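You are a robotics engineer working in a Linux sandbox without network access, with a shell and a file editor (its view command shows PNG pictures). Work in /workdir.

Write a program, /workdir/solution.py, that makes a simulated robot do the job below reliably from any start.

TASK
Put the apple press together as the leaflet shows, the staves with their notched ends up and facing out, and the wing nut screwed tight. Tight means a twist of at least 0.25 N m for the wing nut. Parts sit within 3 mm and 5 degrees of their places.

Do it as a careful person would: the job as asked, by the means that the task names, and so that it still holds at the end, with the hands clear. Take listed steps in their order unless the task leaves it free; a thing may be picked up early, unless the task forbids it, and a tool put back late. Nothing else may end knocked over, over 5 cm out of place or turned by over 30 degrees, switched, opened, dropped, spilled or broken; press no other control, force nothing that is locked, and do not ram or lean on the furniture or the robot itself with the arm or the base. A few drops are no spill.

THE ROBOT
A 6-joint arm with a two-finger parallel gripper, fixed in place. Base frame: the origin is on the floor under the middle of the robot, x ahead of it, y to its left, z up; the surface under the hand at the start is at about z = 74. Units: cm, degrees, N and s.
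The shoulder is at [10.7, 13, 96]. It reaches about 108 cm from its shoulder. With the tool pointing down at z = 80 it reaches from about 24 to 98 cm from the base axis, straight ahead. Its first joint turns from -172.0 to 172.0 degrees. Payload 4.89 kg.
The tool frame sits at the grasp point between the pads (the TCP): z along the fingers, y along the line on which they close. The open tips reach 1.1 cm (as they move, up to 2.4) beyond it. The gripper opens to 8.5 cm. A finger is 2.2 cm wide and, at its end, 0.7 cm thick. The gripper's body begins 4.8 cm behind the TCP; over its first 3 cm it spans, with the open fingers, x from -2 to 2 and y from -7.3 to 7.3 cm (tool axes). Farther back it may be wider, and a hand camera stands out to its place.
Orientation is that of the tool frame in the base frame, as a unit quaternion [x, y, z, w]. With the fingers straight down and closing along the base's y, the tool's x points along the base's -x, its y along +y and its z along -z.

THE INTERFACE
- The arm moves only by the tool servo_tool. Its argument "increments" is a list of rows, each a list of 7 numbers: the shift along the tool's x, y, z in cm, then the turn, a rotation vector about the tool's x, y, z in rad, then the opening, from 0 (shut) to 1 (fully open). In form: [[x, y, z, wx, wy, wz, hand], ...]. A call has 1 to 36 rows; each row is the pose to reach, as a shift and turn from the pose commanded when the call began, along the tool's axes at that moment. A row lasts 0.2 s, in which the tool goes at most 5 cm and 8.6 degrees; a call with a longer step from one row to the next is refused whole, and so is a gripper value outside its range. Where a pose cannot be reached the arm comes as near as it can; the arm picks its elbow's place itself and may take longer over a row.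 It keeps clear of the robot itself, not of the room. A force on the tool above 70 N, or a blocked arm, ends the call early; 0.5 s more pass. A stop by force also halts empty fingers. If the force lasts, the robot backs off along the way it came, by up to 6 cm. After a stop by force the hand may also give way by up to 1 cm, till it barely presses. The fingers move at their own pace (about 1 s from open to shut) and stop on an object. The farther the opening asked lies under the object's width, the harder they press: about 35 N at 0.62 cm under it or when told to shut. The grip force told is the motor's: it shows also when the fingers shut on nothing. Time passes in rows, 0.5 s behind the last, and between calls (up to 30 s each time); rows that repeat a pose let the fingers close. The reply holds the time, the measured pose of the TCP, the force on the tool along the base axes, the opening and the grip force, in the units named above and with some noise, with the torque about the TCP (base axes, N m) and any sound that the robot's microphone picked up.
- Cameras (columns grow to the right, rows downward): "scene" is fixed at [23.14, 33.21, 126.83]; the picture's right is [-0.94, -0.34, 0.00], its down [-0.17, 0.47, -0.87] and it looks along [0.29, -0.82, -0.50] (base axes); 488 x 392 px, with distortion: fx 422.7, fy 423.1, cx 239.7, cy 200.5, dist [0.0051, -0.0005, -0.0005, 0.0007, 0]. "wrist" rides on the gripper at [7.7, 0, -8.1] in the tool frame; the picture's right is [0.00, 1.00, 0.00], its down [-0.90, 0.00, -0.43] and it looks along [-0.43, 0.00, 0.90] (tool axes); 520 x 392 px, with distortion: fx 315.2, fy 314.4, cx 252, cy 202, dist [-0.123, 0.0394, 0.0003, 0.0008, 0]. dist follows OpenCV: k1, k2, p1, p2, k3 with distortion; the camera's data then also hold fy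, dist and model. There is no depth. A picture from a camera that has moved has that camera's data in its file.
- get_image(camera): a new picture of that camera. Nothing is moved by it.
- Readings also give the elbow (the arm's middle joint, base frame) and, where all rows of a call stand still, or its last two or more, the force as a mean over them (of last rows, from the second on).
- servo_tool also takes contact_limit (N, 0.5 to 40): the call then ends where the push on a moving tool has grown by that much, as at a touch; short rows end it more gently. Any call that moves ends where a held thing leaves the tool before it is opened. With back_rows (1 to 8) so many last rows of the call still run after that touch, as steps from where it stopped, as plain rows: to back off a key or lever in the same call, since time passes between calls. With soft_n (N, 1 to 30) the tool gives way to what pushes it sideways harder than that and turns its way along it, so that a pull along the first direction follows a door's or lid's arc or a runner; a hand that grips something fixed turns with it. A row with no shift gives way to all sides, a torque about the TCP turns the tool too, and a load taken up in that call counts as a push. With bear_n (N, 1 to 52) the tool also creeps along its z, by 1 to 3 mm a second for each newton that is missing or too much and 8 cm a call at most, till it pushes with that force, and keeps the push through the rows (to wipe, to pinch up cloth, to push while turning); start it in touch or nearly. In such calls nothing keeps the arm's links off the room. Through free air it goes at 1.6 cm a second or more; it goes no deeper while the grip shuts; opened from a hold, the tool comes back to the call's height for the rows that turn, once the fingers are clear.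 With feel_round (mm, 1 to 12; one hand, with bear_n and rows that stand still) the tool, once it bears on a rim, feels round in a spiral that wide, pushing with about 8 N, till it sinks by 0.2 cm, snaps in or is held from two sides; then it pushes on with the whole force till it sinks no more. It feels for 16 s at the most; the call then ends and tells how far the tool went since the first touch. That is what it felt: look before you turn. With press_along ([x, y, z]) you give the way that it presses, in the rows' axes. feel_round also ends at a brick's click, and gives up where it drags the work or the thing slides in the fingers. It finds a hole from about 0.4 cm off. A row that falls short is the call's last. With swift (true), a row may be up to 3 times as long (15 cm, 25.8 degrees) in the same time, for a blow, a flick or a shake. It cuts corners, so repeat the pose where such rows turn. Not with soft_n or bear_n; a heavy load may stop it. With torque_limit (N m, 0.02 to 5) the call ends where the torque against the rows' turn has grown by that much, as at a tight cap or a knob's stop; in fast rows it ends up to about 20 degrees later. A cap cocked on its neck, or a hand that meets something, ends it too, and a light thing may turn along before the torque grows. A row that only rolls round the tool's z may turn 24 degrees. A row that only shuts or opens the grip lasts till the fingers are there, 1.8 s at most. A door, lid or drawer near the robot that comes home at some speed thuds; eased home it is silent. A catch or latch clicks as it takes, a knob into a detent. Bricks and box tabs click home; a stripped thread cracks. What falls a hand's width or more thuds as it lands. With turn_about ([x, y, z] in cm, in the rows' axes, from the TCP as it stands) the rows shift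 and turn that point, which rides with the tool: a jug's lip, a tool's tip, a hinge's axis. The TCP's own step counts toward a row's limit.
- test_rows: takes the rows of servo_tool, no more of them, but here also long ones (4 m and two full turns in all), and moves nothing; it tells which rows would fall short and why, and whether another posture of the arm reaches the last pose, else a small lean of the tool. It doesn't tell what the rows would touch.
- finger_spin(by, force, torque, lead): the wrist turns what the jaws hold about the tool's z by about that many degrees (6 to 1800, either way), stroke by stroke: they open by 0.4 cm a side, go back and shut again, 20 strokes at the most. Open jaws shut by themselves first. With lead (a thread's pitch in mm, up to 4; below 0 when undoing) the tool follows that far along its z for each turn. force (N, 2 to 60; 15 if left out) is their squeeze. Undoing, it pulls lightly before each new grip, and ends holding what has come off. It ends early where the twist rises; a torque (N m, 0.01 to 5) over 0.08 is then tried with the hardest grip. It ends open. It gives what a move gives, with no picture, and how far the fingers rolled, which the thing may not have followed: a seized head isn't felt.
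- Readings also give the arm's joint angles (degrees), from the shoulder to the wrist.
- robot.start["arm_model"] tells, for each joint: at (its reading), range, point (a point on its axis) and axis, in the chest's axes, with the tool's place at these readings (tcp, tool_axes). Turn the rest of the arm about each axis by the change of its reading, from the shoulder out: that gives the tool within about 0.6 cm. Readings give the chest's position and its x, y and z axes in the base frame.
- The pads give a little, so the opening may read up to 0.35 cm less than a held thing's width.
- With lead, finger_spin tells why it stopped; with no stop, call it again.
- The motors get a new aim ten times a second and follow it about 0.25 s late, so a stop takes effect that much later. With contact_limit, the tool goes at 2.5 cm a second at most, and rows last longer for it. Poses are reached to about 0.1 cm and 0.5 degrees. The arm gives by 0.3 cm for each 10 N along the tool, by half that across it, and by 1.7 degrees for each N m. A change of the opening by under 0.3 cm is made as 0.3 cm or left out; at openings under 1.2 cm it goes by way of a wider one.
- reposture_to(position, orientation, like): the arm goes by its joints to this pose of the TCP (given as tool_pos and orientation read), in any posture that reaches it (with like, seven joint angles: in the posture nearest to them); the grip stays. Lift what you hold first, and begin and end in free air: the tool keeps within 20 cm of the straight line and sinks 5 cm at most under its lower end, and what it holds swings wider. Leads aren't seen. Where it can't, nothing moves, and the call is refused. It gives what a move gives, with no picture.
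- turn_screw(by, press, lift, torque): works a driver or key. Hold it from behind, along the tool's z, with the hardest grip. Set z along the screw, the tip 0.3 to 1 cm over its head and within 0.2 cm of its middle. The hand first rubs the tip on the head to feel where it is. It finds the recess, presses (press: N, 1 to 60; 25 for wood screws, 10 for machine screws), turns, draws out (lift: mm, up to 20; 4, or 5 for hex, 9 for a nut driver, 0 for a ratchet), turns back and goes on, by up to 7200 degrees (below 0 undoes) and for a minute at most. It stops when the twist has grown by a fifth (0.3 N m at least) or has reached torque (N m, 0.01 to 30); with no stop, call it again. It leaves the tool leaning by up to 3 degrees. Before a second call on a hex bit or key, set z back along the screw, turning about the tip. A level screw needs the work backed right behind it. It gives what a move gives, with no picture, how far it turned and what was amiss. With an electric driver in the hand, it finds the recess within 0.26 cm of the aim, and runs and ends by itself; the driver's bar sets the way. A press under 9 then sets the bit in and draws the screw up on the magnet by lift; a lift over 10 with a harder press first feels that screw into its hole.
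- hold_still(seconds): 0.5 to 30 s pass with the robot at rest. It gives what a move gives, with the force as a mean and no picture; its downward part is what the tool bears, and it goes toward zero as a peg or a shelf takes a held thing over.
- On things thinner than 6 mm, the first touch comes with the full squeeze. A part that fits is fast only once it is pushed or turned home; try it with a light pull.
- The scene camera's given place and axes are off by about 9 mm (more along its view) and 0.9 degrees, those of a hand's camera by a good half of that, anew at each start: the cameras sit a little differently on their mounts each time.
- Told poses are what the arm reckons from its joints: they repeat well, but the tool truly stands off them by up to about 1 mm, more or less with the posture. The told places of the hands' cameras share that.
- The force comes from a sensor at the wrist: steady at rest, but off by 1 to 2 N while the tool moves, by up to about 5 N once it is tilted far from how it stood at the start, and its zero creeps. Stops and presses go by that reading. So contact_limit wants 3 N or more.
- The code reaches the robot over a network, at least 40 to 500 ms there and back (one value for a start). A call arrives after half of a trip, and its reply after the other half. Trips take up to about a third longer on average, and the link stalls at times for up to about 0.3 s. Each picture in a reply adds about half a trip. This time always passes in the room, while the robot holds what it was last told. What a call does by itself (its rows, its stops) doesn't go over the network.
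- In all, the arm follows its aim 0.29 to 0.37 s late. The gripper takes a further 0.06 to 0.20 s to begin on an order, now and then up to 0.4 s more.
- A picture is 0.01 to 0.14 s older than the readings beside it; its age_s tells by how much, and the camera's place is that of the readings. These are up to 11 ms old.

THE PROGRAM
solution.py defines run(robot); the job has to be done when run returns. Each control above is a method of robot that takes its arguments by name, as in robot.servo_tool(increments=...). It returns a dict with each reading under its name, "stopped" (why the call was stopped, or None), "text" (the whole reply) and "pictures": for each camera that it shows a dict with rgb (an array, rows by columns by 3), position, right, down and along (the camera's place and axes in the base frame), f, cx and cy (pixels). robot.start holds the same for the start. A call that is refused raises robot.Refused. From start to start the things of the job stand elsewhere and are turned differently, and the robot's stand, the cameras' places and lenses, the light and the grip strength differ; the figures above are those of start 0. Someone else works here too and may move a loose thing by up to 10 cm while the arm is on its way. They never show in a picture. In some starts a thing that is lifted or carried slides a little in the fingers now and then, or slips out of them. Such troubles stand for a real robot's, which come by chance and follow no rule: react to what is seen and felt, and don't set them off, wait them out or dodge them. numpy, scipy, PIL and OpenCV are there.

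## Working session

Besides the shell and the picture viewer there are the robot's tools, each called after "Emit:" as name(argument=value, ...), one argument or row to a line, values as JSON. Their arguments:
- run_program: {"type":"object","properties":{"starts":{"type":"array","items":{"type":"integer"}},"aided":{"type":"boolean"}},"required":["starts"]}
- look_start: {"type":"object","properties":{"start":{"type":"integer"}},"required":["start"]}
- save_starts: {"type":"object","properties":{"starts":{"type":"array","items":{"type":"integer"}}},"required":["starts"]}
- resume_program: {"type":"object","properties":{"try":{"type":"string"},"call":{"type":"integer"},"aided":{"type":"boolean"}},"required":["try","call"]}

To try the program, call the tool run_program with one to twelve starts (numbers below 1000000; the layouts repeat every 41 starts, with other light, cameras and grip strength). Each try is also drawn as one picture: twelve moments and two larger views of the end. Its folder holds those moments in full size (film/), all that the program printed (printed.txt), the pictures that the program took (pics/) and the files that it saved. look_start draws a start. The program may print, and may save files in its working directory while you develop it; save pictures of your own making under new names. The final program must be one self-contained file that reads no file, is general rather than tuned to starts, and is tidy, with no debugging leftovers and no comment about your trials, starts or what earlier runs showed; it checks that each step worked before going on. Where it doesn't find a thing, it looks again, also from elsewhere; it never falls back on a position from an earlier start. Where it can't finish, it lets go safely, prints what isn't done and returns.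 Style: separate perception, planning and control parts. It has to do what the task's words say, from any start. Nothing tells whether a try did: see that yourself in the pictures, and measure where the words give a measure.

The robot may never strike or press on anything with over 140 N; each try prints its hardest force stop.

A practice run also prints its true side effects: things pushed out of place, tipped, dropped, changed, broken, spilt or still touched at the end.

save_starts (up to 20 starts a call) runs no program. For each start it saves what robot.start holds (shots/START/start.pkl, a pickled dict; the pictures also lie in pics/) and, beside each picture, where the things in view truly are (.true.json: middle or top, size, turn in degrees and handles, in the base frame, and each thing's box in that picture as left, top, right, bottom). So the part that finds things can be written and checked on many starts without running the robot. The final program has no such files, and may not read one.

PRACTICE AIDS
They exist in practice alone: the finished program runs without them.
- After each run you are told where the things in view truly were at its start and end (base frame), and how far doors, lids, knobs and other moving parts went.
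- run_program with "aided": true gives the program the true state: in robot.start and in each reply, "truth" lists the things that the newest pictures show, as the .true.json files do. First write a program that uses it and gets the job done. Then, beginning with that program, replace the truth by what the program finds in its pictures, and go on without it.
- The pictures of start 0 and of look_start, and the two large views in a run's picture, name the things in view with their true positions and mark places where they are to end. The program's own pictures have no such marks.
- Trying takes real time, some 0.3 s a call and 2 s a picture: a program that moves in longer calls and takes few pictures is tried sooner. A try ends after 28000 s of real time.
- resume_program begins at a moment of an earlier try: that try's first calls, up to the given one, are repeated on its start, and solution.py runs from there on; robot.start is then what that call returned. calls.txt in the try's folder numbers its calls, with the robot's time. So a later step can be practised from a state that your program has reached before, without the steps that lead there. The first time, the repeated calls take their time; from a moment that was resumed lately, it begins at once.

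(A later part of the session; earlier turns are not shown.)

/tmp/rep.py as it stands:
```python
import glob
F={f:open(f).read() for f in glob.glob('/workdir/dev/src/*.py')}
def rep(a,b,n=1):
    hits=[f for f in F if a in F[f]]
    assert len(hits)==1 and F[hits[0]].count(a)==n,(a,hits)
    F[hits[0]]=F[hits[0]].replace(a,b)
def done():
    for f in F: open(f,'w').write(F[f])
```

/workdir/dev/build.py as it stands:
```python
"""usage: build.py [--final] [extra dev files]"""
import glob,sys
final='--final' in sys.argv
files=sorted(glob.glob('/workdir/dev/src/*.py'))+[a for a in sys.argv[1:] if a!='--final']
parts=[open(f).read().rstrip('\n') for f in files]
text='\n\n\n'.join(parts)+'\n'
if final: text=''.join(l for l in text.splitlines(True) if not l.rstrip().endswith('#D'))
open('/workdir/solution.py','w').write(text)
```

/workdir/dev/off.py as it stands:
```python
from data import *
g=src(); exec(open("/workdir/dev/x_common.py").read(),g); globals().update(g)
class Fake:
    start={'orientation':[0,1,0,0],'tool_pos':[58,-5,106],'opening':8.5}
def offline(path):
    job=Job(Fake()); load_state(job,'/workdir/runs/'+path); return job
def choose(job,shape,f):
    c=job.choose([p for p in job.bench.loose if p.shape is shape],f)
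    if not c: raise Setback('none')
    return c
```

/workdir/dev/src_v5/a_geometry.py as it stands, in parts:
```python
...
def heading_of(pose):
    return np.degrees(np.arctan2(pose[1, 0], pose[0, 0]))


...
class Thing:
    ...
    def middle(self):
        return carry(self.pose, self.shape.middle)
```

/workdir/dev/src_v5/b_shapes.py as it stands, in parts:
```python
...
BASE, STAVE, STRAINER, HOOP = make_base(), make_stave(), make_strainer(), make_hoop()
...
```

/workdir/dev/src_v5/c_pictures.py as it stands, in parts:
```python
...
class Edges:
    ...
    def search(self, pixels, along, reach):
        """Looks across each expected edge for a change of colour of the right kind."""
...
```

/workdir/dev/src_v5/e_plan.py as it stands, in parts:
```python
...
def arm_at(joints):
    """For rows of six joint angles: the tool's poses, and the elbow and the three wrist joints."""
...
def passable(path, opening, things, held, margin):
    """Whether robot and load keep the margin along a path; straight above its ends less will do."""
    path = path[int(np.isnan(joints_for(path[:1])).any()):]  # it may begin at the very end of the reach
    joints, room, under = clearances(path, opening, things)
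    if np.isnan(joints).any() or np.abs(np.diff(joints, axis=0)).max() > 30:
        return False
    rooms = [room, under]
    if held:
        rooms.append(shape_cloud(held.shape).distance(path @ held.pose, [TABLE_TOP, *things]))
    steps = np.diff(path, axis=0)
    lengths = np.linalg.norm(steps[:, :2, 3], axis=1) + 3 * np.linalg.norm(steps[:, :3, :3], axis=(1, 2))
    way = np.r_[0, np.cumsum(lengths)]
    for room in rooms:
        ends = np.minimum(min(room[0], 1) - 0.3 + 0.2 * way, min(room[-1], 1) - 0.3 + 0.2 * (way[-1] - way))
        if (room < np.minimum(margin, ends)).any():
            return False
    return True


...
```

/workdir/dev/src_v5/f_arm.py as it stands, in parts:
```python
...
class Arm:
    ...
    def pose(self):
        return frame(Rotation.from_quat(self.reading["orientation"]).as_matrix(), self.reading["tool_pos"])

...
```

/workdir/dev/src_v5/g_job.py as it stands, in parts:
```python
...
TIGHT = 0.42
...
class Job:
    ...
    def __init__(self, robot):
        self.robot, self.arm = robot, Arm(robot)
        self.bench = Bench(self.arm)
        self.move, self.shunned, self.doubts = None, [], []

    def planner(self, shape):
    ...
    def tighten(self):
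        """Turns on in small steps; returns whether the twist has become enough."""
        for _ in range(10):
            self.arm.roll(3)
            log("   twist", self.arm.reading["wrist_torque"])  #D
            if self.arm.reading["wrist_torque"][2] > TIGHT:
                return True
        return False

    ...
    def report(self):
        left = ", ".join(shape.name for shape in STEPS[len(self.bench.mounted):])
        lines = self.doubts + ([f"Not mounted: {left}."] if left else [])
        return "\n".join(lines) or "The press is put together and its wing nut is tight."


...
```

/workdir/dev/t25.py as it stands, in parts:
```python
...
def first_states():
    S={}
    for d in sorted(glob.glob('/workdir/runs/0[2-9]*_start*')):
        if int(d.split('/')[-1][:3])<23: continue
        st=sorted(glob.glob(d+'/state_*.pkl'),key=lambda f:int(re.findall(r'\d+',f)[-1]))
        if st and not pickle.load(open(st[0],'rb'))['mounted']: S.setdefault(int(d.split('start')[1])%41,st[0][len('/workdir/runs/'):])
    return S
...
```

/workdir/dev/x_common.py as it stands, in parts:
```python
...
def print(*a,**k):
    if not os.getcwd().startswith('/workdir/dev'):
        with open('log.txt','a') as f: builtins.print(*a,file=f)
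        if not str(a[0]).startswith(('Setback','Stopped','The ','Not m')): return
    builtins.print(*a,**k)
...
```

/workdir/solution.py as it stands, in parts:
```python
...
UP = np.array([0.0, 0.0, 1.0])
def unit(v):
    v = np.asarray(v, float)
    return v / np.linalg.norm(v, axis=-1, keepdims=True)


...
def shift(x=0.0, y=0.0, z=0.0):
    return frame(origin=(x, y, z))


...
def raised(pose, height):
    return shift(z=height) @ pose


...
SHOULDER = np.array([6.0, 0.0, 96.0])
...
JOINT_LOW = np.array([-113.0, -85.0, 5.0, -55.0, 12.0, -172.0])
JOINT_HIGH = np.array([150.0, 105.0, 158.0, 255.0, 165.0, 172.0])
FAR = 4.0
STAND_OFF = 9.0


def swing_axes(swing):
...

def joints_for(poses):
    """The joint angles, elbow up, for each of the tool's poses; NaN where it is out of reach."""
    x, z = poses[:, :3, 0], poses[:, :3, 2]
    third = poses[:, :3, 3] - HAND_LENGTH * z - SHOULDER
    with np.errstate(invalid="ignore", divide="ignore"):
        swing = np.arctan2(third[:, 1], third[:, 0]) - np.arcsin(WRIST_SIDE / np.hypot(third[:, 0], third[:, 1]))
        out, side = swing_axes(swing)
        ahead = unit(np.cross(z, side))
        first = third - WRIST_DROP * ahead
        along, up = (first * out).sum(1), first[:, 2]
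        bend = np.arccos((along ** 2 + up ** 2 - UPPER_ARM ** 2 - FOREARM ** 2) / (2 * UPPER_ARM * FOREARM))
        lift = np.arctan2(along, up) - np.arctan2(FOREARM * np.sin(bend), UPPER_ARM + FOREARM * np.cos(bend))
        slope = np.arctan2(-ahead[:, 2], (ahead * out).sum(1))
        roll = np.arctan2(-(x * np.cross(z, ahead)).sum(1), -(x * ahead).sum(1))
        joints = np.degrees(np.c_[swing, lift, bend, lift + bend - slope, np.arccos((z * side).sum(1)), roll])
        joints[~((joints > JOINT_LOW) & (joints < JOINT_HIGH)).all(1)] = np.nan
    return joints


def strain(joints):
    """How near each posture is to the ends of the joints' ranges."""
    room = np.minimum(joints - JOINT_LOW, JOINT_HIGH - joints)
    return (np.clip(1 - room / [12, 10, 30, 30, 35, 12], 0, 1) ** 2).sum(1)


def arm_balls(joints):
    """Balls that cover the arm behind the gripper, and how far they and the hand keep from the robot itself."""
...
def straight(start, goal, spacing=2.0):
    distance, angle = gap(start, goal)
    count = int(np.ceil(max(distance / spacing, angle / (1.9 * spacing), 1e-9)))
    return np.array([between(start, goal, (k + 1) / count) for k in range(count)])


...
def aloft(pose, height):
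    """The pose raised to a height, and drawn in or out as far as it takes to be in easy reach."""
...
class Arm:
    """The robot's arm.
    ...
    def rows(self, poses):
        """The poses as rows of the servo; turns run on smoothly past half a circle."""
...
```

```bash
cd /workdir/dev; sed -n 228,236p ../runs/054_start1500/calls.txt; cat > x_probe.py <<'EOF'


def run(robot):
    np.set_printoptions(precision=1, suppress=True, linewidth=170)
    arm = Arm(robot)
    arm.jaws = 0.0
    p = arm.pose
    print(p[:3, 3], p[:3, 2].round(2), p[:3, 0].round(2), robot.start["joint angles"], joints_for(p[None]), arm_balls(joints_for(p[None]))[2], arm.opening)
    out = unit((p[:3, 3] - SHOULDER) * [1, 1, 0])
    for name, goal in [("stay", p), ("up2", raised(p, 2)), ("up8", raised(p, 8)), ("up20", raised(p, 20)), ("down2", raised(p, -2)),
                       ("out8", shift(*8 * out) @ p), ("out8up8", shift(*8 * out + 8 * UP) @ p), ("back9", p @ shift(z=-9)),
                       ("aloft97", aloft(p, 97)), ("aloft107", aloft(p, 107))]:
        path = straight(p, goal)
        print(name, arm_balls(joints_for(path))[2], joints_for(path)[-1], robot.test_rows(increments=arm.rows(path))["text"][:420])
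EOF
python3 build.py --final x_probe.py
```

```text
228 453.4 s get_image
229 456.5 s servo_tool
230 456.8 s get_image
231 459.7 s servo_tool
232 461.4 s servo_tool
233 462.8 s servo_tool
234 463.2 s test_rows
235 463.4 s test_rows
236 463.7 s test_rows
```

Emit:
resume_program(
  try="054_start1500",
  call=233,
)

```text
start 1500: the program ran to its end; ended at 465 s after 10 calls; force stops 0; side effects: gk press stave1 is still touched; picture: runs/055_start1500/film.png
truly, at the start (base frame, cm): press base middle [46.5, 46.2, 84.0], turned -2.0 degrees; oak stave middle [6.8, 65.8, 79.5], turned -121.0 degrees; oak stave middle [14.9, 27.3, 79.5], turned 147.0 degrees; oak stave middle [36.3, 61.8, 79.5], turned -16.0 degrees; oak stave middle [29.0, 61.3, 79.5], turned -19.0 degrees; oak stave middle [28.4, 31.4, 79.5], turned -99.0 degrees; oak stave middle [17.9, 40.6, 79.5], turned 179.0 degrees; oak stave middle [13.0, 62.0, 79.5], turned -151.0 degrees; oak stave middle [16.1, 35.2, 79.5], turned -80.0 degrees; steel strainer middle [67.0, 59.3, 75.2], turned -99.0 degrees; iron hoop middle [75.6, 34.4, 74.9], turned -168.0 degrees; beech follower middle [87.8, 57.0, 78.6], turned -10.0 degrees; pressing block middle [39.4, 28.1, 75.2], turned -50.0 degrees; brass collar middle [27.5, 38.2, 74.6], turned -111.0 degrees; wing nut middle [3.8, 29.1, 75.2], turned -59.0 degrees
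truly, at the end (base frame, cm): press base middle [46.5, 46.2, 84.0], turned -2.0 degrees; oak stave middle [51.0, 51.5, 82.5], turned 134.0 degrees; oak stave middle [14.9, 27.4, 82.0], turned 145.0 degrees; oak stave middle [42.4, 51.7, 82.5], turned -137.0 degrees; oak stave middle [46.7, 53.4, 82.5], turned 178.0 degrees; oak stave middle [42.1, 43.2, 82.5], turned -47.0 degrees; oak stave middle [40.5, 47.5, 82.5], turned -92.0 degrees; oak stave middle [50.7, 42.8, 82.5], turned 43.0 degrees; oak stave middle [46.3, 41.2, 82.5], turned -2.0 degrees; steel strainer middle [46.6, 47.4, 78.2], turned 88.0 degrees; iron hoop middle [75.6, 34.4, 74.9], turned -168.0 degrees; beech follower middle [87.8, 57.0, 78.6], turned -10.0 degrees; pressing block middle [39.4, 28.1, 75.2], turned -50.0 degrees; brass collar middle [27.5, 38.2, 74.6], turned -111.0 degrees; wing nut middle [3.8, 29.1, 75.2], turned -59.0 degrees; stave holder middle [18.0, 51.0, 75.3], turned 0.0 degrees
[14.5 27.5 88. ] [ 0.3 -0.2 -0.9] [-0.8  0.5 -0.4] [65.4, -11.4, 0.0, 144.5, 128.9, 113.6, 100.8] [[ 65.4 -11.5 144.5 128.8 113.5 100.9]] [6.3] 1.01
stay [6.3] [ 65.4 -11.5 144.5 128.8 113.5 100.9] every row is in reach
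up2 [6.3] [ 65.4 -14.4 142.7 124.  113.5 100.9] every row is in reach
up8 [6.3 6.3 6.3 6.3] [ 65.4 -21.  136.4 111.2 113.5 100.9] would fall short: row 2, 3, 4 (row 2: the arm would meet the robot's body; short by 0.4 cm and 0.0 degrees; no clear posture reaches the last pose from here; it does with the tool turned by [-11.0, 8.0, -6.0] degrees about the base axes)
up20 [6.3 6.3 6.3 6.3 6.3 6.3 6.3 6.3 6.3 6.3] [ 65.4 -26.4 121.   90.5 113.5 100.9] would fall short: row 2, 3, 4, 5, 6, 7, 8, 9, 10 (row 2: the arm would meet the robot's body; short by 0.4 cm and 0.0 degrees; no clear posture reaches the last pose from here; it does with the tool turned by [-14.0, -3.0, -4.0] degrees about the base axes)
down2 [6.3 6.3] [ 65.4  -8.1 146.2 133.9 113.5 100.9] every row is in reach
out8 [6.3 6.3 6.3 6.3 6.3] [ 66.9   0.8 133.8 129.6 113.4 102.6] every row is in reach
out8up8 [6.3 6.3 6.3 6.3 6.3 6.3] [ 66.9  -7.7 126.9 114.3 113.4 102.6] every row is in reach
back9 [6.3 6.4 6.4 6.4 6.4] [ 71.9 -17.5 133.1 108.6 112.9 107.9] would fall short: row 4, 5 (row 4: the arm would meet the robot's body; short by 1.3 cm and 0.0 degrees; no clear posture reaches the last pose from here; it does with the tool turned by [-11.0, 8.0, -6.0] degrees about the base axes)
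aloft97 [6.3 6.3 6.3 6.3 6.3] [ 65.4 -21.8 135.2 109.2 113.5 100.9] would fall short: row 3, 4, 5 (row 3: the arm would meet the robot's body; short by 1.7 cm and 0.0 degrees; no clear posture reaches the last pose from here; it does with the tool turned by [-11.0, 8.0, -6.0] degrees about the base axes)
aloft107 [6.3 6.3 6.3 6.3 6.3 6.3 6.3 6.3 6.3 6.3] [ 65.4 -26.2 122.5  92.  113.5 100.9] would fall short: row 3, 4, 5, 6, 7, 8, 9, 10 (row 3: the arm would meet the robot's body; short by 2.0 cm and 0.0 degrees; no clear posture reaches the last pose from here; it does with the tool turned by [-14.0, -3.0, -4.0] degrees about the base axes)
```

```bash
cd /workdir/dev; cat > x_probe.py <<'EOF'


def run(robot):
    import re
    arm = Arm(robot)
    q0 = joints_for(arm.pose[None])[0]
    for bend in (70, 105, 140):
        line = []
        for swing in range(-110, 151, 10):
            first = 30 if bend < 100 else 20 if bend < 120 else 5
            lifts = np.linspace(first, first - 78, 27)
            Q = np.array([[swing, lift, bend, lift + bend, 90, 0] for lift in lifts])
            Q[:, 3] = np.clip(Q[:, 3], 40, 200)
            mid = np.array([swing, 5, 95, 100, 90, 0.0])
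            way = np.r_[np.linspace(q0, mid, 8)[1:], np.linspace(mid, Q[0], 3)[1:2], Q]
            try:
                text = robot.test_rows(increments=arm.rows(arm_at(way)[0]))["text"]
            except robot.Refused as e:
                line.append(f"{swing}:ref"); continue
            m = re.search(r"\(row (\d+): ([^;]*)", text)
            line.append(f"{swing}:" + ("ok" if not m else f"{way[int(m[1]) - 1][1]:.0f}" + ("*" if int(m[1]) < 9 else "") + ("" if "robot's body" in m[2] else "[" + m[2][-14:] + "]")))
        print(bend, " ".join(line))
EOF
python3 build.py --final x_probe.py
```

```text
(no output)
```

Emit:
run_program(
  starts=[0,65],
  aided=true,
)

```text
start 0: the program ran to its end; ended at 26 s after 81 calls; force stops 0; side effects: none; picture: runs/056_start0/film.png
truly, at the start (base frame, cm): press base middle [42.8, -50.6, 84.0], turned -87.0 degrees; oak stave middle [63.9, -5.3, 79.5], turned 178.0 degrees; oak stave middle [30.9, -35.3, 79.5], turned 139.0 degrees; oak stave middle [71.0, -21.6, 79.5], turned -147.0 degrees; oak stave middle [53.4, -63.9, 79.5], turned 16.0 degrees; oak stave middle [42.0, -34.1, 79.5], turned -80.0 degrees; oak stave middle [65.1, -33.9, 79.5], turned 36.0 degrees; oak stave middle [35.2, -11.9, 79.5], turned 49.0 degrees; oak stave middle [45.7, -18.5, 79.5], turned 165.0 degrees; steel strainer middle [63.6, -44.2, 75.2], turned 86.0 degrees; iron hoop middle [36.7, -83.2, 74.9], turned -157.0 degrees; beech follower middle [65.9, -75.0, 78.6], turned -47.0 degrees; pressing block middle [35.8, -22.8, 75.2], turned -95.0 degrees; brass collar middle [45.4, -25.5, 74.6], turned -110.0 degrees; wing nut middle [48.1, -6.2, 75.2], turned -160.0 degrees; stave holder middle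 [56.0, -23.0, 75.3], turned -90.0 degrees
truly, at the end (base frame, cm): press base middle [42.8, -50.6, 84.0], turned -87.0 degrees; oak stave middle [63.9, -5.3, 79.5], turned 178.0 degrees; oak stave middle [30.9, -35.3, 79.5], turned 139.0 degrees; oak stave middle [71.0, -21.6, 79.5], turned -147.0 degrees; oak stave middle [53.4, -63.9, 79.5], turned 16.0 degrees; oak stave middle [42.0, -34.1, 79.5], turned -80.0 degrees; oak stave middle [65.1, -33.9, 79.5], turned 36.0 degrees; oak stave middle [35.2, -11.9, 79.5], turned 49.0 degrees; oak stave middle [45.7, -18.5, 79.5], turned 165.0 degrees; steel strainer middle [63.6, -44.2, 75.2], turned 86.0 degrees; iron hoop middle [36.7, -83.2, 74.9], turned -157.0 degrees; beech follower middle [65.9, -75.0, 78.6], turned -47.0 degrees; pressing block middle [35.8, -22.8, 75.2], turned -95.0 degrees; brass collar middle [45.4, -25.5, 74.6], turned -110.0 degrees; wing nut middle [48.1, -6.2, 75.2], turned -160.0 degrees; stave holder middle [56.0, -23.0, 75.3], turned -90.0 degrees
70 -110:18* -100:0 -90:-9 -80:ok -70:ok -60:ok -50:ok -40:ok -30:ok -20:ok -10:ok 0:ok 10:-42 20:-39 30:-30 40:-21 50:-18 60:-18 70:-18 80:-15 90:-12 100:-9 110:-3 120:0 130:5* 140:5* 150:5*
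105 -110:20 -100:-37 -90:ok -80:ok -70:ok -60:ok -50:ok -40:ok -30:ok -20:ok -10:ok 0:ok 10:ok 20:ok 30:-31 40:-19 50:-19 60:-19 70:-19 80:-13 90:-10 100:-7 110:-4 120:-1 130:5* 140:5* 150:5*
140 -110:5 -100:-70 -90:-70 -80:-70 -70:-70 -60:-70 -50:-70 -40:-70 -30:-70 -20:-70 -10:-70 0:-70 10:-70 20:-70 30:-34 40:-22 50:-19 60:-19 70:-19 80:-16 90:-13 100:-7 110:-4 120:-1 130:5* 140:5* 150:5*

start 65: the program ran to its end; ended at 8 s after 81 calls; force stops 0; side effects: none; picture: runs/056_start65/film.png
truly, at the start (base frame, cm): press base middle [46.5, 46.2, 84.0], turned -2.0 degrees; oak stave middle [6.8, 65.8, 79.5], turned -121.0 degrees; oak stave middle [14.9, 27.3, 79.5], turned 147.0 degrees; oak stave middle [36.3, 61.8, 79.5], turned -16.0 degrees; oak stave middle [29.0, 61.3, 79.5], turned -19.0 degrees; oak stave middle [28.4, 31.4, 79.5], turned -99.0 degrees; oak stave middle [17.9, 40.6, 79.5], turned 179.0 degrees; oak stave middle [13.0, 62.0, 79.5], turned -151.0 degrees; oak stave middle [16.1, 35.2, 79.5], turned -80.0 degrees; steel strainer middle [67.0, 59.3, 75.2], turned -99.0 degrees; iron hoop middle [75.6, 34.4, 74.9], turned -168.0 degrees; beech follower middle [87.8, 57.0, 78.6], turned -10.0 degrees; pressing block middle [39.4, 28.1, 75.2], turned -50.0 degrees; brass collar middle [27.5, 38.2, 74.6], turned -111.0 degrees; wing nut middle [3.8, 29.1, 75.2], turned -59.0 degrees; stave holder middle [18.0, 51.0, 75.3], turned 0.0 degrees
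truly, at the end (base frame, cm): press base middle [46.5, 46.2, 84.0], turned -2.0 degrees; oak stave middle [6.8, 65.8, 79.5], turned -121.0 degrees; oak stave middle [14.9, 27.3, 79.5], turned 147.0 degrees; oak stave middle [36.3, 61.8, 79.5], turned -16.0 degrees; oak stave middle [29.0, 61.3, 79.5], turned -19.0 degrees; oak stave middle [28.4, 31.4, 79.5], turned -99.0 degrees; oak stave middle [17.9, 40.6, 79.5], turned 179.0 degrees; oak stave middle [13.0, 62.0, 79.5], turned -151.0 degrees; oak stave middle [16.1, 35.2, 79.5], turned -80.0 degrees; steel strainer middle [67.0, 59.3, 75.2], turned -99.0 degrees; iron hoop middle [75.6, 34.4, 74.9], turned -168.0 degrees; beech follower middle [87.8, 57.0, 78.6], turned -10.0 degrees; pressing block middle [39.4, 28.1, 75.2], turned -50.0 degrees; brass collar middle [27.5, 38.2, 74.6], turned -111.0 degrees; wing nut middle [3.8, 29.1, 75.2], turned -59.0 degrees; stave holder middle [18.0, 51.0, 75.3], turned 0.0 degrees
70 -110:18* -100:0 -90:-9 -80:-15 -70:ok -60:ok -50:ok -40:ok -30:ok -20:ok -10:-45 0:-42 10:-42 20:-39 30:-30 40:-21 50:-18 60:-18 70:-18 80:-15 90:-12 100:-9 110:-3 120:0 130:5* 140:5* 150:5*
105 -110:20 -100:-31 -90:ok -80:ok -70:ok -60:ok -50:ok -40:ok -30:ok -20:ok -10:ok 0:ok 10:ok 20:ok 30:-31 40:-19 50:-19 60:-16 70:-19 80:-13 90:-10 100:-7 110:-4 120:-1 130:5* 140:5* 150:5*
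140 -110:5 -100:-70 -90:-70 -80:-70 -70:-70 -60:-70 -50:-70 -40:-70 -30:-70 -20:-70 -10:-70 0:-70 10:-70 20:-70 30:-34 40:-22 50:-19 60:-19 70:-19 80:-16 90:-13 100:-7 110:-4 120:-1 130:5* 140:5* 150:5*
```

```bash
cd /workdir; cp dev/final_1.py solution.py; python3 - <<'EOF'
import glob,itertools,collections
tot=collections.Counter()
for f in sorted(glob.glob('runs/0[345]*/calls.txt')):
    run=f.split('/')[1]
    if run[:3] in('055','056') or run<'034': continue
    L=[l.split() for l in open(f)]
    R=[(int(g[0][0]),len(g)) for k,g in ((k,list(g)) for k,g in itertools.groupby(L,key=lambda l:l[3])) if k=='test_rows' and len(g)>1]
    s=int(run.split('start')[1])
    if R: print(run,'L%d'%(s%41),R)
EOF
cat dev/t25.py | head -40
```

```text
034_start41 L0 [(46, 2), (73, 2), (101, 2), (115, 2), (140, 2), (162, 2), (185, 2), (213, 2), (234, 2), (254, 2), (279, 2), (302, 2), (325, 2), (347, 2), (371, 2), (392, 2)]
034_start42 L1 [(46, 2), (69, 2), (94, 2), (114, 2), (140, 2), (160, 2), (182, 2), (207, 2), (231, 2), (273, 2), (293, 2), (318, 2), (339, 2), (360, 2), (378, 2)]
034_start43 L2 [(46, 2), (66, 2), (91, 2), (117, 2), (140, 2), (166, 2), (189, 2), (213, 2), (235, 2), (254, 2), (277, 2), (297, 2), (317, 2), (337, 2), (358, 2), (389, 2), (407, 2)]
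034_start44 L3 [(46, 2), (70, 2), (94, 2), (133, 2), (157, 2), (181, 2), (202, 2), (223, 2), (246, 2), (270, 2), (291, 2), (314, 2), (353, 2), (374, 2), (397, 2), (420, 2), (439, 2)]
034_start45 L4 [(46, 2), (69, 2), (90, 2), (112, 2), (139, 2), (165, 2), (190, 2), (213, 2), (239, 2), (266, 2), (290, 2), (312, 2), (336, 2), (356, 2), (375, 2)]
034_start46 L5 [(46, 2), (69, 2), (92, 2), (114, 2), (139, 2), (161, 2), (182, 2), (204, 2), (228, 2), (244, 2), (268, 2), (288, 2), (310, 2), (333, 2), (353, 2)]
034_start47 L6 [(46, 2), (69, 2), (93, 2), (141, 2), (163, 2), (188, 2), (211, 2), (235, 2), (260, 2), (283, 2), (303, 2), (326, 2), (349, 2), (375, 2), (398, 2), (419, 2)]
034_start48 L7 [(46, 2), (71, 2), (96, 2), (118, 2), (140, 2), (161, 2), (186, 2), (208, 2), (234, 2), (258, 2), (278, 2), (300, 2), (320, 2), (341, 2), (364, 2)]
034_start49 L8 [(46, 2), (69, 2), (83, 2), (108, 2), (134, 2), (157, 2), (185, 2), (209, 2), (235, 2), (255, 2), (279, 2), (303, 2), (325, 2), (351, 2), (373, 2), (396, 2), (430, 2), (448, 2)]
034_start50 L9 [(46, 2), (68, 2), (91, 2), (113, 2), (137, 2), (157, 2), (180, 2), (205, 2), (228, 2), (249, 2), (269, 2), (292, 2), (311, 2), (336, 2), (355, 2), (561, 13), (651, 9), (663, 13), (782, 13), (872, 9), (884, 13), (1003, 13), (1093, 9), (1105, 13), (1224, 13), (1314, 9), (1326, 13), (1445, 13), (1535, 9), (1547, 13), (1666, 13), (1756, 9), (1768, 13), (1889, 13), (1979, 9), (1991, 13), (2112, 13), (2202, 9), (2214, 13), (2335, 13), (2425, 9), (2437, 13)]
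035_start46 L5 [(46, 2), (69, 2), (92, 2), (114, 2), (139, 2), (161, 2), (182, 2), (204, 2), (228, 2), (244, 2), (268, 2), (288, 2), (310, 2), (333, 2)]
036_start50 L9 [(46, 2), (68, 2), (91, 2), (113, 2), (137, 2), (157, 2), (180, 2), (205, 2), (228, 2), (249, 2), (269, 2), (292, 2), (311, 2)]
037_start48 L7 [(46, 2), (71, 2), (96, 2), (118, 2), (140, 2), (161, 2), (186, 2), (208, 2), (234, 2), (258, 2), (278, 2), (300, 2), (320, 2)]
038_start45 L4 [(46, 2), (69, 2), (90, 2), (112, 2), (139, 2), (165, 2), (190, 2), (213, 2), (239, 2), (266, 2), (290, 2), (312, 2), (336, 2)]
039_start46 L5 [(46, 2), (69, 2), (92, 2), (114, 2), (139, 2), (161, 2), (182, 2), (204, 2), (228, 2), (244, 2), (268, 2), (288, 2), (310, 2), (333, 2), (354, 2), (374, 2)]
040_start50 L9 [(46, 2), (68, 2), (91, 2), (113, 2), (137, 2), (157, 2), (180, 2), (205, 2), (228, 2), (249, 2), (269, 2), (292, 2), (311, 2), (336, 2), (362, 2), (402, 2), (442, 2), (473, 2), (494, 2), (535, 2), (555, 2)]
041_start46 L5 [(46, 2), (69, 2), (92, 2), (114, 2), (139, 2), (161, 2), (182, 2), (204, 2), (228, 2), (244, 2), (268, 2), (288, 2), (310, 2), (333, 2), (354, 2), (429, 2), (469, 2)]
042_start50 L9 [(46, 2), (68, 2), (91, 2), (113, 2), (137, 2), (157, 2), (180, 2), (205, 2), (228, 2), (249, 2), (269, 2), (292, 2), (311, 2), (336, 2)]
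043_start48 L7 [(46, 2), (71, 2), (96, 2), (118, 2), (140, 2), (161, 2), (186, 2), (208, 2), (234, 2), (258, 2), (278, 2), (300, 2), (320, 2), (341, 2), (389, 2), (421, 2), (439, 2)]
044_start51 L10 [(67, 2), (90, 2), (110, 2), (137, 2), (161, 2), (181, 2), (203, 2), (230, 2), (251, 2), (271, 2), (296, 2), (316, 2), (336, 2), (355, 2), (379, 2), (399, 2)]
044_start52 L11 [(46, 2), (93, 2), (118, 2), (139, 2), (162, 2), (185, 2), (209, 2), (234, 2), (257, 2), (282, 2), (310, 2), (330, 2), (351, 2), (394, 2), (414, 2), (434, 2)]
044_start53 L12 [(46, 2), (70, 2), (92, 2), (116, 2), (139, 2), (162, 2), (184, 2), (205, 2), (228, 2), (252, 2), (275, 2), (299, 2), (322, 2), (342, 2), (366, 2)]
044_start54 L13 [(46, 2), (67, 2), (88, 2), (115, 2), (137, 2), (160, 2), (180, 2), (202, 2), (226, 2), (247, 2), (268, 2), (291, 2), (312, 2), (336, 2), (353, 2)]
044_start55 L14 [(46, 2), (69, 2), (94, 2), (116, 2), (150, 29), (189, 2), (215, 2), (232, 2), (254, 2), (275, 2), (299, 2), (322, 2), (342, 2), (363, 2), (387, 2), (409, 2), (428, 2)]
044_start56 L15 [(67, 2), (91, 2), (116, 2), (141, 2), (164, 2), (185, 2), (214, 2), (235, 2), (260, 2), (279, 2), (303, 2), (324, 2), (346, 2), (366, 2), (391, 2), (409, 2)]
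044_start57 L16 [(47, 2), (68, 2), (93, 2), (116, 2), (141, 2), (165, 2), (188, 2), (212, 2), (236, 2), (288, 2), (312, 2), (336, 2), (357, 2), (379, 2), (392, 17), (434, 2), (447, 17), (530, 33), (566, 5), (703, 9), (715, 13), (912, 9), (924, 13)]
044_start59 L18 [(47, 2), (67, 2), (91, 2), (114, 2), (138, 2), (160, 2), (182, 2), (204, 2), (225, 2), (248, 2), (269, 2), (292, 2), (316, 2), (338, 2), (373, 2), (395, 2)]
044_start60 L19 [(46, 2), (71, 2), (95, 2), (116, 2), (137, 2), (161, 2), (187, 2), (210, 2), (235, 2), (259, 2), (282, 2), (306, 2), (326, 2), (348, 2), (394, 2), (414, 2)]
044_start61 L20 [(46, 2), (70, 2), (94, 2), (118, 2), (141, 2), (165, 2), (188, 2), (211, 2), (234, 2), (256, 2), (276, 2), (300, 2), (325, 2), (350, 2), (370, 2)]
044_start62 L21 [(46, 2), (70, 2), (91, 2), (114, 2), (137, 2), (162, 2), (188, 2), (210, 2), (233, 2), (250, 2), (275, 2), (299, 2), (322, 2), (345, 2), (365, 2), (385, 2)]
045_start57 L16 [(47, 2), (68, 2), (93, 2), (116, 2), (141, 2), (165, 2), (188, 2), (212, 2), (236, 2), (288, 2), (312, 2), (336, 2), (357, 2), (379, 2), (392, 17), (434, 2)]
047_start57 L16 [(47, 2), (67, 2), (95, 2), (119, 2), (140, 2), (161, 2), (183, 2), (196, 2), (219, 2), (242, 2), (265, 2), (271, 2), (275, 2), (280, 2), (284, 2), (289, 2), (309, 2), (336, 2), (360, 2), (384, 2), (389, 2), (394, 2), (399, 2), (403, 2), (408, 2), (426, 2), (446, 2), (452, 2), (457, 2), (462, 2), (466, 2), (471, 2), (497, 2), (521, 2), (541, 2)]
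047_start65 L24 [(46, 2), (70, 2), (115, 2), (138, 2), (159, 2), (182, 2), (203, 2), (228, 2), (243, 6), (257, 2), (273, 2), (294, 2), (300, 2), (305, 2), (310, 2), (314, 2), (319, 2), (336, 2), (358, 2), (378, 2), (382, 2), (387, 2), (392, 2), (396, 2), (401, 2), (417, 2), (440, 2), (460, 2), (506, 2), (527, 2)]
047_start67 L26 [(46, 2), (67, 2), (117, 2), (143, 2), (182, 2), (203, 2), (226, 2), (251, 2), (276, 2), (298, 2), (318, 2), (340, 2)]
047_start71 L30 [(47, 2), (68, 2), (92, 2), (118, 2), (142, 2), (165, 2), (189, 2), (214, 2), (235, 2), (259, 2), (280, 2), (300, 2), (324, 2), (345, 2), (366, 2)]
047_start72 L31 [(47, 2), (71, 2), (94, 2), (118, 2), (141, 2), (166, 2), (189, 2), (213, 2), (237, 2), (264, 2), (270, 2), (275, 2), (280, 2), (285, 2), (290, 2), (307, 2), (329, 2), (351, 2), (372, 2), (392, 2), (414, 2)]
047_start76 L35 [(46, 2), (71, 2), (96, 2), (118, 2), (142, 2), (156, 2), (181, 2), (203, 2), (250, 2), (275, 2), (279, 2), (296, 2), (319, 2), (340, 2), (361, 2), (381, 2), (403, 2), (421, 2), (425, 2), (430, 2), (435, 2), (439, 2), (444, 2), (461, 2)]
047_start80 L39 [(46, 2), (60, 2), (91, 2), (141, 2), (145, 2), (150, 2), (154, 2), (159, 2), (178, 2), (189, 2), (220, 2), (278, 2), (283, 2), (288, 2), (292, 2), (297, 2), (318, 2), (331, 2), (365, 2), (420, 2), (424, 2), (429, 2), (433, 2), (438, 2), (510, 2), (536, 2), (549, 2), (585, 2), (642, 2), (646, 2), (651, 2), (655, 2), (660, 2), (681, 2), (709, 2), (723, 2), (756, 2), (814, 2), (818, 2), (823, 2), (827, 2), (832, 2), (852, 2), (865, 2), (902, 2), (968, 2), (972, 2), (977, 2), (981, 2), (986, 2), (1007, 2), (1033, 2), (1047, 2), (1085, 2), (1149, 2), (1153, 2), (1158, 2), (1162, 2), (1167, 2), (1190, 2), (1206, 2), (1244, 2), (1296, 2), (1300, 2), (1305, 2), (1309, 2), (1314, 2), (1342, 2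), (1367, 2), (1382, 2), (1414, 2), (1477, 2), (1481, 2), (1486, 2), (1490, 2), (1495, 2), (1534, 2), (1546, 2), (1583, 2), (1647, 2), (1651, 2), (1656, 2), (1660, 2), (1665, 2), (1685, 2), (1701, 2), (1737, 2), (1781, 2), (1794, 2), (1827, 2), (1893, 2), (1897, 2), (1902, 2), (1906, 2), (1911, 2), (1933, 2), (1945, 2), (1971, 2), (1987, 2), (2024, 2), (2089, 2), (2093, 2), (2098, 2), (2102, 2), (2107, 2), (2151, 2), (2176, 2), (2200, 2), (2247, 2), (2290, 2), (2315, 2), (2342, 2), (2368, 2), (2387, 2), (2398, 2), (2437, 2), (2492, 2), (2496, 2), (2501, 2), (2505, 2), (2510, 2), (2549, 2), (2559, 2), (2592, 2), (2646, 2), (2650, 2), (2655, 2), (2659, 2), (2664, 2), (2688, 2), (2702, 2), (2745, 2), (2818, 2), (2822, 2), (2827, 2), (2831, 2), (2836, 2), (2858, 2), (2872, 2), (2916, 2), (2987, 2), (2991, 2), (2996, 2), (3000, 2), (3005, 2), (3028, 2), (3041, 2), (3079, 2), (3135, 2), (3140, 2), (3145, 2), (3149, 2), (3154, 2), (3173, 2), (3187, 2), (3219, 2), (3278, 2), (3282, 2), (3287, 2), (3291, 2), (3296, 2), (3318, 4), (3340, 2), (3344, 2), (3349, 2), (3354, 2), (3358, 2), (3363, 2), (3387, 4), (3412, 4), (3434, 4), (3455, 4), (3476, 4)]
047_start84 L2 [(46, 2), (50, 2), (68, 2), (93, 2), (98, 2), (103, 2), (108, 2), (112, 2), (117, 2), (134, 2), (155, 2), (179, 2), (202, 2), (225, 2), (247, 2), (286, 2), (341, 2), (357, 2), (381, 2), (425, 2), (448, 2), (471, 2), (511, 2), (532, 2), (554, 2), (576, 2), (596, 2), (617, 2), (642, 2), (663, 2), (698, 2), (716, 2)]
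052_start234567 L6 [(46, 2), (70, 2), (91, 2), (112, 2), (133, 2), (158, 2), (180, 2), (201, 2), (225, 2), (246, 2), (290, 2), (310, 2), (329, 2), (348, 2), (370, 2)]
052_start57 L16 [(47, 2), (69, 2), (93, 2), (118, 2), (143, 2), (168, 2), (193, 2), (217, 2), (243, 2), (266, 2), (287, 2), (309, 2), (333, 2), (356, 2), (378, 2)]
052_start65 L24 [(46, 2), (70, 2), (92, 2), (115, 2), (138, 2), (162, 2), (186, 2), (203, 2), (226, 2), (242, 2), (275, 2), (296, 2), (318, 2), (342, 2), (365, 2), (390, 2), (425, 2), (443, 2)]
052_start67 L26 [(46, 2), (67, 2), (89, 2), (113, 2), (137, 2), (162, 2), (183, 2), (211, 2), (236, 2), (258, 2), (278, 2), (301, 2), (323, 2), (344, 2), (365, 2), (405, 2), (422, 2)]
052_start72 L31 [(47, 2), (70, 2), (92, 2), (115, 2), (135, 2), (159, 2), (184, 2), (206, 2), (230, 2), (257, 2), (281, 2), (304, 2), (324, 2), (344, 2), (362, 2)]
052_start76 L35 [(46, 2), (72, 2), (97, 2), (126, 2), (152, 2), (165, 2), (186, 2), (210, 2), (233, 2), (257, 2), (277, 2), (301, 2), (343, 2), (364, 2), (390, 2), (411, 2), (431, 2)]
052_start80 L39 [(67, 2), (91, 2), (115, 2), (139, 2), (163, 2), (185, 2), (224, 2), (249, 2), (273, 2), (296, 2), (319, 2), (342, 2), (364, 2), (412, 2), (436, 2), (458, 2), (497, 2), (528, 2), (549, 2)]
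052_start84 L2 [(46, 2), (67, 2), (107, 2), (134, 2), (158, 2), (178, 2), (201, 2), (223, 2), (243, 2), (265, 2), (314, 2), (334, 2), (356, 2), (379, 2), (402, 2), (422, 2), (443, 2), (483, 2), (508, 2)]
053_start163 L40 [(297, 6)]
053_start271828 L39 [(2, 6)]
054_start1500 L24 [(234, 10), (247, 106)]
"""planner sim from the first state of each run: t25.py [noise] [layouts]"""
import sys,time,glob,re,io,contextlib
exec(open('off.py').read())
def first_states():
    S={}
    for d in sorted(glob.glob('/workdir/runs/0[2-9]*_start*')):
        if int(d.split('/')[-1][:3])<23: continue
        st=sorted(glob.glob(d+'/state_*.pkl'),key=lambda f:int(re.findall(r'\d+',f)[-1]))
        if st and not pickle.load(open(st[0],'rb'))['mounted']: S.setdefault(int(d.split('start')[1])%41,st[0][len('/workdir/runs/'):])
    return S
def sim(arg):
    s,path,noise,seed=arg
    job=offline(path); b=job.bench; out=[]; t0=time.time(); rng=np.random.default_rng([s,seed])
    for shape in STEPS:
        job.shunned=[]; moved=False
        for attempt in range(5):
            try:
                with contextlib.redirect_stdout(io.StringIO()) as f: part,move=choose(job,shape,attempt<3)
            except Setback: out.append('INF(%s %s)'%(shape.name,[p.middle[:2].round() for p in b.loose if p.shape is shape])); break
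            if noise and not moved and rng.random()<0.3:
                moved=True
                for _ in range(30):
                    a=rng.random()*6.28; P=shift(*noise*np.array([np.cos(a),np.sin(a),0]))@spun(part.pose,part.shape,rng.normal()*20)
                    if shape_cloud(part.shape).distance(P[None],b.obstacles(part))[0]>1.5 and b.table.distance(P[:3,3])<-part.shape.radius: part.pose=P; out.append('~'); break
                continue
            out.append('%s%s%.0f'%('CUT' if 'cut off' in f.getvalue() else '','' if move.final else 'H'+part.shape.name[:2],move.cost))
            part.pose=move.target
            if move.final: b.loose.remove(part); b.mounted.append(part); break
        else: out.append('LOOP'); break
        if out[-1].startswith('INF'): break
    print(s,' '.join(out),'%.0fs'%(time.time()-t0),flush=True)
if __name__=='__main__':
    from multiprocessing import Pool
    S=first_states(); L=[int(a) for a in sys.argv[3:]] or sorted(S)
    Pool(2).map(sim,[(s,S[s],float(sys.argv[1]),int(sys.argv[2])) for s in L],1)
```

```bash
cd /workdir/dev; cat > x_probe.py <<'EOF'


def run(robot):
    import re
    arm = Arm(robot)
    q0 = joints_for(arm.pose[None])[0]
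    for bend, first in ((30, 70), (55, 60), (80, 50), (105, 40), (130, 25)):
        line = []
        for swing in (-113, -110, -107, -104, -101, -98, -94, -90, -85):
            lifts = np.linspace(first, first - 72, 25)
            Q = np.array([[swing, lift, bend, max(lift + bend, 60), 90, 0] for lift in lifts])
            mid = Q[0] + [35, 0, 0, 0, 0, 0]
            way = np.r_[np.linspace(q0, mid, 7)[1:], np.linspace(mid, Q[0], 5)[1:4], Q]
            try:
                text = robot.test_rows(increments=arm.rows(arm_at(way)[0]))["text"]
            except robot.Refused as e:
                line.append(f"{swing}:ref"); continue
            m = re.search(r"row ([\d, ]+)\(row (\d+): ([^;]*)", text)
            if not m:
                line.append(f"{swing}:ok"); continue
            rows = [int(r) for r in m[1].split(",")]
            line.append(f"{swing}:{way[rows[0] - 1][1]:.0f}..{way[rows[-1] - 1][1]:.0f}" + "*" * (rows[0] < 10) + ("" if "robot's body" in m[3] else "[" + m[3][-14:] + "]"))
        print(bend, " ".join(line))
EOF
python3 build.py --final x_probe.py
```

```text
(no output)
```

Emit:
run_program(
  starts=[39],
  aided=true,
)

```text
start 39: the program ran to its end; ended at 24 s after 45 calls; force stops 0; side effects: none; picture: runs/057_start39/film.png
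truly, at the start (base frame, cm): press base middle [25.1, -73.6, 84.0], turned 134.0 degrees; oak stave middle [28.1, -56.2, 79.5], turned 106.0 degrees; oak stave middle [38.7, -23.2, 79.5], turned 2.0 degrees; oak stave middle [29.3, -41.9, 79.5], turned 97.0 degrees; oak stave middle [31.0, -36.1, 79.5], turned -175.0 degrees; oak stave middle [62.8, -34.8, 79.5], turned 12.0 degrees; oak stave middle [17.3, -59.1, 79.5], turned 119.0 degrees; oak stave middle [28.9, -49.3, 79.5], turned -117.0 degrees; oak stave middle [47.7, -59.6, 79.5], turned -117.0 degrees; steel strainer middle [8.2, -83.4, 75.2], turned 172.0 degrees; iron hoop middle [-3.1, -67.3, 74.9], turned 57.0 degrees; beech follower middle [-9.6, -94.7, 78.6], turned 163.0 degrees; pressing block middle [12.3, -52.2, 75.2], turned 36.0 degrees; brass collar middle [38.5, -38.4, 74.6], turned -6.0 degrees; wing nut middle [37.5, -63.2, 75.2], turned 124.0 degrees; stave holder middle [44.6, -48.8, 75.3], turned -135.0 degrees
truly, at the end (base frame, cm): press base middle [25.1, -73.6, 84.0], turned 134.0 degrees; oak stave middle [28.1, -56.2, 79.5], turned 106.0 degrees; oak stave middle [38.7, -23.2, 79.5], turned 2.0 degrees; oak stave middle [29.3, -41.9, 79.5], turned 97.0 degrees; oak stave middle [31.0, -36.1, 79.5], turned -175.0 degrees; oak stave middle [62.8, -34.8, 79.5], turned 12.0 degrees; oak stave middle [17.3, -59.1, 79.5], turned 119.0 degrees; oak stave middle [28.9, -49.3, 79.5], turned -117.0 degrees; oak stave middle [47.7, -59.6, 79.5], turned -117.0 degrees; steel strainer middle [8.2, -83.4, 75.2], turned 172.0 degrees; iron hoop middle [-3.1, -67.3, 74.9], turned 57.0 degrees; beech follower middle [-9.6, -94.7, 78.6], turned 163.0 degrees; pressing block middle [12.3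, -52.2, 75.2], turned 36.0 degrees; brass collar middle [38.5, -38.4, 74.6], turned -6.0 degrees; wing nut middle [37.5, -63.2, 75.2], turned 124.0 degrees; stave holder middle [44.6, -48.8, 75.3], turned -135.0 degrees
30 -113:34..-2 -110:25..-2 -107:19..-2 -104:16..-2 -101:16..-2 -98:16..-2 -94:13..-2 -90:13..-2 -85:ok
55 -113:33..-12 -110:24..-12 -107:9..-12 -104:6..-12 -101:6..-12 -98:6..-12 -94:6..-12 -90:3..-12 -85:-9..-12
80 -113:32..-22 -110:23..-22 -107:-4..-22 -104:-4..-22 -101:-7..-22 -98:-7..-22 -94:-10..-22 -90:-10..-22 -85:-10..-22
105 -113:31..-32 -110:25..-32 -107:-14..-32 -104:-29..-32 -101:-29..-32 -98:-32..-32 -94:-32..-32 -90:ok -85:ok
130 -113:25..-47 -110:25..-47 -107:-8..-47 -104:ok -101:ok -98:ok -94:ok -90:ok -85:ok
```

```bash
cd /workdir/dev; cp final_1.py ../solution.py
export OMP_NUM_THREADS=1; timeout 280 python3 t25.py 0 0 24 16 14 4 39 13 > /tmp/before.txt 2>&1
cat > /tmp/e2.py <<'EOF'
exec(open('/tmp/rep.py').read())
rep('''JOINT_HIGH = np.array([150.0, 105.0, 158.0, 255.0, 165.0, 172.0])
''','''JOINT_HIGH = np.array([150.0, 105.0, 158.0, 255.0, 165.0, 172.0])
# For some swings of the first joint, the least lift of the second that keeps the arm off the robot's mast.
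MAST_SWINGS = (-113, -110, -107, -104, -85, -10, 10, 20, 40, 75, 120, 150)
MAST_LIFTS = (37, 28, 0, -26, -70, -70, -39, -35, -16, -13.5, 2.5, 20)
''')
rep('''def joints_for(poses):''','''def joint_room(joints):
    """How far each joint is from the ends of its range."""
    room = np.minimum(joints - JOINT_LOW, JOINT_HIGH - joints)
    room[:, 1] = np.minimum(room[:, 1], joints[:, 1] - np.interp(joints[:, 0], MAST_SWINGS, MAST_LIFTS))
    return room


def joints_for(poses):''')
rep('''        joints[~((joints > JOINT_LOW) & (joints < JOINT_HIGH)).all(1)] = np.nan
''','''        joints[~(joint_room(joints) > 0).all(1)] = np.nan
''')
rep('''    room = np.minimum(joints - JOINT_LOW, JOINT_HIGH - joints)
    return (np.clip(1 - room / [12, 10, 30, 30, 35, 12], 0, 1) ** 2).sum(1)
''','''    return (np.clip(1 - joint_room(joints) / [12, 10, 30, 30, 35, 12], 0, 1) ** 2).sum(1)
''')
done()
EOF
python3 /tmp/e2.py; timeout 280 python3 t25.py 0 0 24 16 14 4 39 13 > /tmp/after.txt 2>&1; sort -n /tmp/before.txt; echo; sort -n /tmp/after.txt
```

```text
4 2 0 0 0 1 1 2 2 2 2 1 1 3 Hwi4 0 43s
13 2 0 0 0 1 1 2 2 3 2 1 1 3 Hwi3 0 44s
14 2 0 0 0 0 2 2 2 2 2 1 2 3 Hwi3 0 43s
16 2 0 0 0 1 1 2 2 2 2 1 2 3 Hwi3 0 43s
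24 2 0 0 0 0 2 2 2 2 2 1 1 3 Hwi6 Hwi3 0 62s
39 2 0 0 0 1 2 2 2 Hst5 2 2 1 1 3 Hwi5 0 59s

4 2 0 0 0 1 1 2 2 2 2 1 1 3 Hwi4 0 40s
13 2 0 0 0 1 1 2 2 3 2 1 1 3 Hwi3 0 39s
14 2 0 0 0 0 2 2 2 2 2 1 2 3 Hwi3 0 40s
16 2 0 0 0 1 1 2 2 2 2 1 2 3 Hwi3 0 44s
24 2 0 0 0 0 2 2 2 3 2 1 1 3 Hwi6 Hwi3 0 63s
39 2 0 0 0 1 2 2 2 Hst5 2 2 1 1 3 Hwi5 0 51s
```

```bash
cd /workdir/dev; cat > /tmp/e3.py <<'EOF'
exec(open('/tmp/rep.py').read())
rep('''    path = path[int(np.isnan(joints_for(path[:1])).any()):]  # it may begin at the very end of the reach
''','''    path = path[np.isfinite(joints_for(path[:3])[:, 0]).argmax():]  # it may begin just beyond the reach reckoned with
''')
rep('''        self.move, self.shunned, self.doubts = None, [], []
''','''        self.move, self.shunned, self.doubts, self.twist = None, [], [], 0.0
''')
rep('''            if self.arm.reading["wrist_torque"][2] > TIGHT:
''','''            self.twist = self.arm.reading["wrist_torque"][2]
            if self.twist > TIGHT:
''')
rep('''or "The press is put together and its wing nut is tight."''','''or f"The press is put together; its wing nut is tight at {self.twist:.2f} N m."''')
done()
EOF
python3 /tmp/e3.py; export OMP_NUM_THREADS=1; python3 t25.py 9 5 > /tmp/noise.txt 2>&1; wc -l /tmp/noise.txt; grep -n "INF\|LOOP\|Error" /tmp/noise.txt
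```

```text
Still running in the background as job /tmp/bash_jobs.1000/10521ca4bbb2 (pid 11094).
```

```bash
wc -l /tmp/noise.txt; grep -n "INF\|LOOP\|Error" /tmp/noise.txt; cat /tmp/bash_jobs.1000/10521ca4bbb2/rc 2>/dev/null
```

```text
38 /tmp/noise.txt
37:36 CUT2 CUT0 CUT0 ~ CUT0 CUT0 CUT2 CUT2 ~ CUT2 CUT2 INF(hoop [array([ -2., -87.])]) 36s
```

```bash
cd /workdir/dev; sleep 100; wc -l /tmp/noise.txt; grep -c "INF\|LOOP" /tmp/noise.txt; export OMP_NUM_THREADS=1; cat data.py | head -20; python3 t25.py 0 0 36; cat > /tmp/t37.py <<'EOF'
exec(open('t25.py').read().split("if __name__")[0])
S=first_states(); print(S[36]); job=offline(S[36]); b=job.bench
print([(p.shape.name,p.middle[:2].round(1),round(heading_of(p.pose))) for p in b.loose if p.shape is not STAVE], b.base.middle)
EOF
python3 /tmp/t37.py; ls -d ../runs/*_start36 ../runs/*_start77 ../runs/*_start118 2>/dev/null; python3 rep2.py 033 | cut -c1-300
```

```text
40 /tmp/noise.txt
1
import sys,glob,pickle,json,numpy as np,cv2
sys.path.insert(0,'/workdir/dev')
from show import pics,sheet,crop
def src(*names):
    g={}
    for f in sorted(glob.glob('/workdir/dev/src/*.py')):
        if not names or f.split('/')[-1][0] in names: exec(compile(open(f).read(),f,'exec'),g)
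    return g
def truth(start):
    T={}
    for o in json.load(open(f'/workdir/shots/{start%41}/pics/000_scene.true.json'))['things']: T.setdefault(o['name'],[]).append(o)
    return T
def survey(start):
    run=glob.glob(f'/workdir/runs/01[0-2]_start{start}')[-1]
    S=pickle.load(open(run+'/shots.pkl','rb')); P=pics(run)[1:]
    T=truth(start)
    for t,r in S:
        for o in r['truth']:
            if o['name'] not in T: T[o['name']]=[o]
    return [p for p,(t,r) in zip(P,S) if t=='survey'],[p for p,(t,r) in zip(P,S) if t=='calib'],T
36 CUT2 CUT0 CUT0 CUT0 CUT0 CUT2 CUT2 CUT2 CUT2 INF(hoop [array([ -2., -87.])]) 32s
../runs/032_start36
../runs/033_start36
== 033_start27 [58@153] the stave OUT {stave 1.10 z74.7 d-1.0,0,0} {stave 1.11 z74.6 d-1.0,0,0 FREE} 0.13 <stave 0.5/40> <stave H5.8/22> <wing n H4.8/38> [400@885] the wing nut OUT {wing 1.16 z75.2 d0.3,-1.0,0 FREE} {wing 1.16 z75.2 d0.3,-1.0,0 FREE} 0.12 <wing n H3.0/45> <wing n 0.0/0>
 The press is put together and its wing nut is tight.
== 033_start36 <wing n H3.0/45>
 The press is put together and its wing nut is tight.Traceback (most recent call last):
  File "/tmp/t37.py", line 1, in <module>
    exec(open('t25.py').read().split("if __name__")[0])
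    ~~~~^^^^^^^^^^^^^^^^^^^^^^^^^^^^^^^^^^^^^^^^^^^^^^^
  File "<string>", line 3, in <module>
  File "<string>", line 1, in <module>
ModuleNotFoundError: No module named 'data'
```

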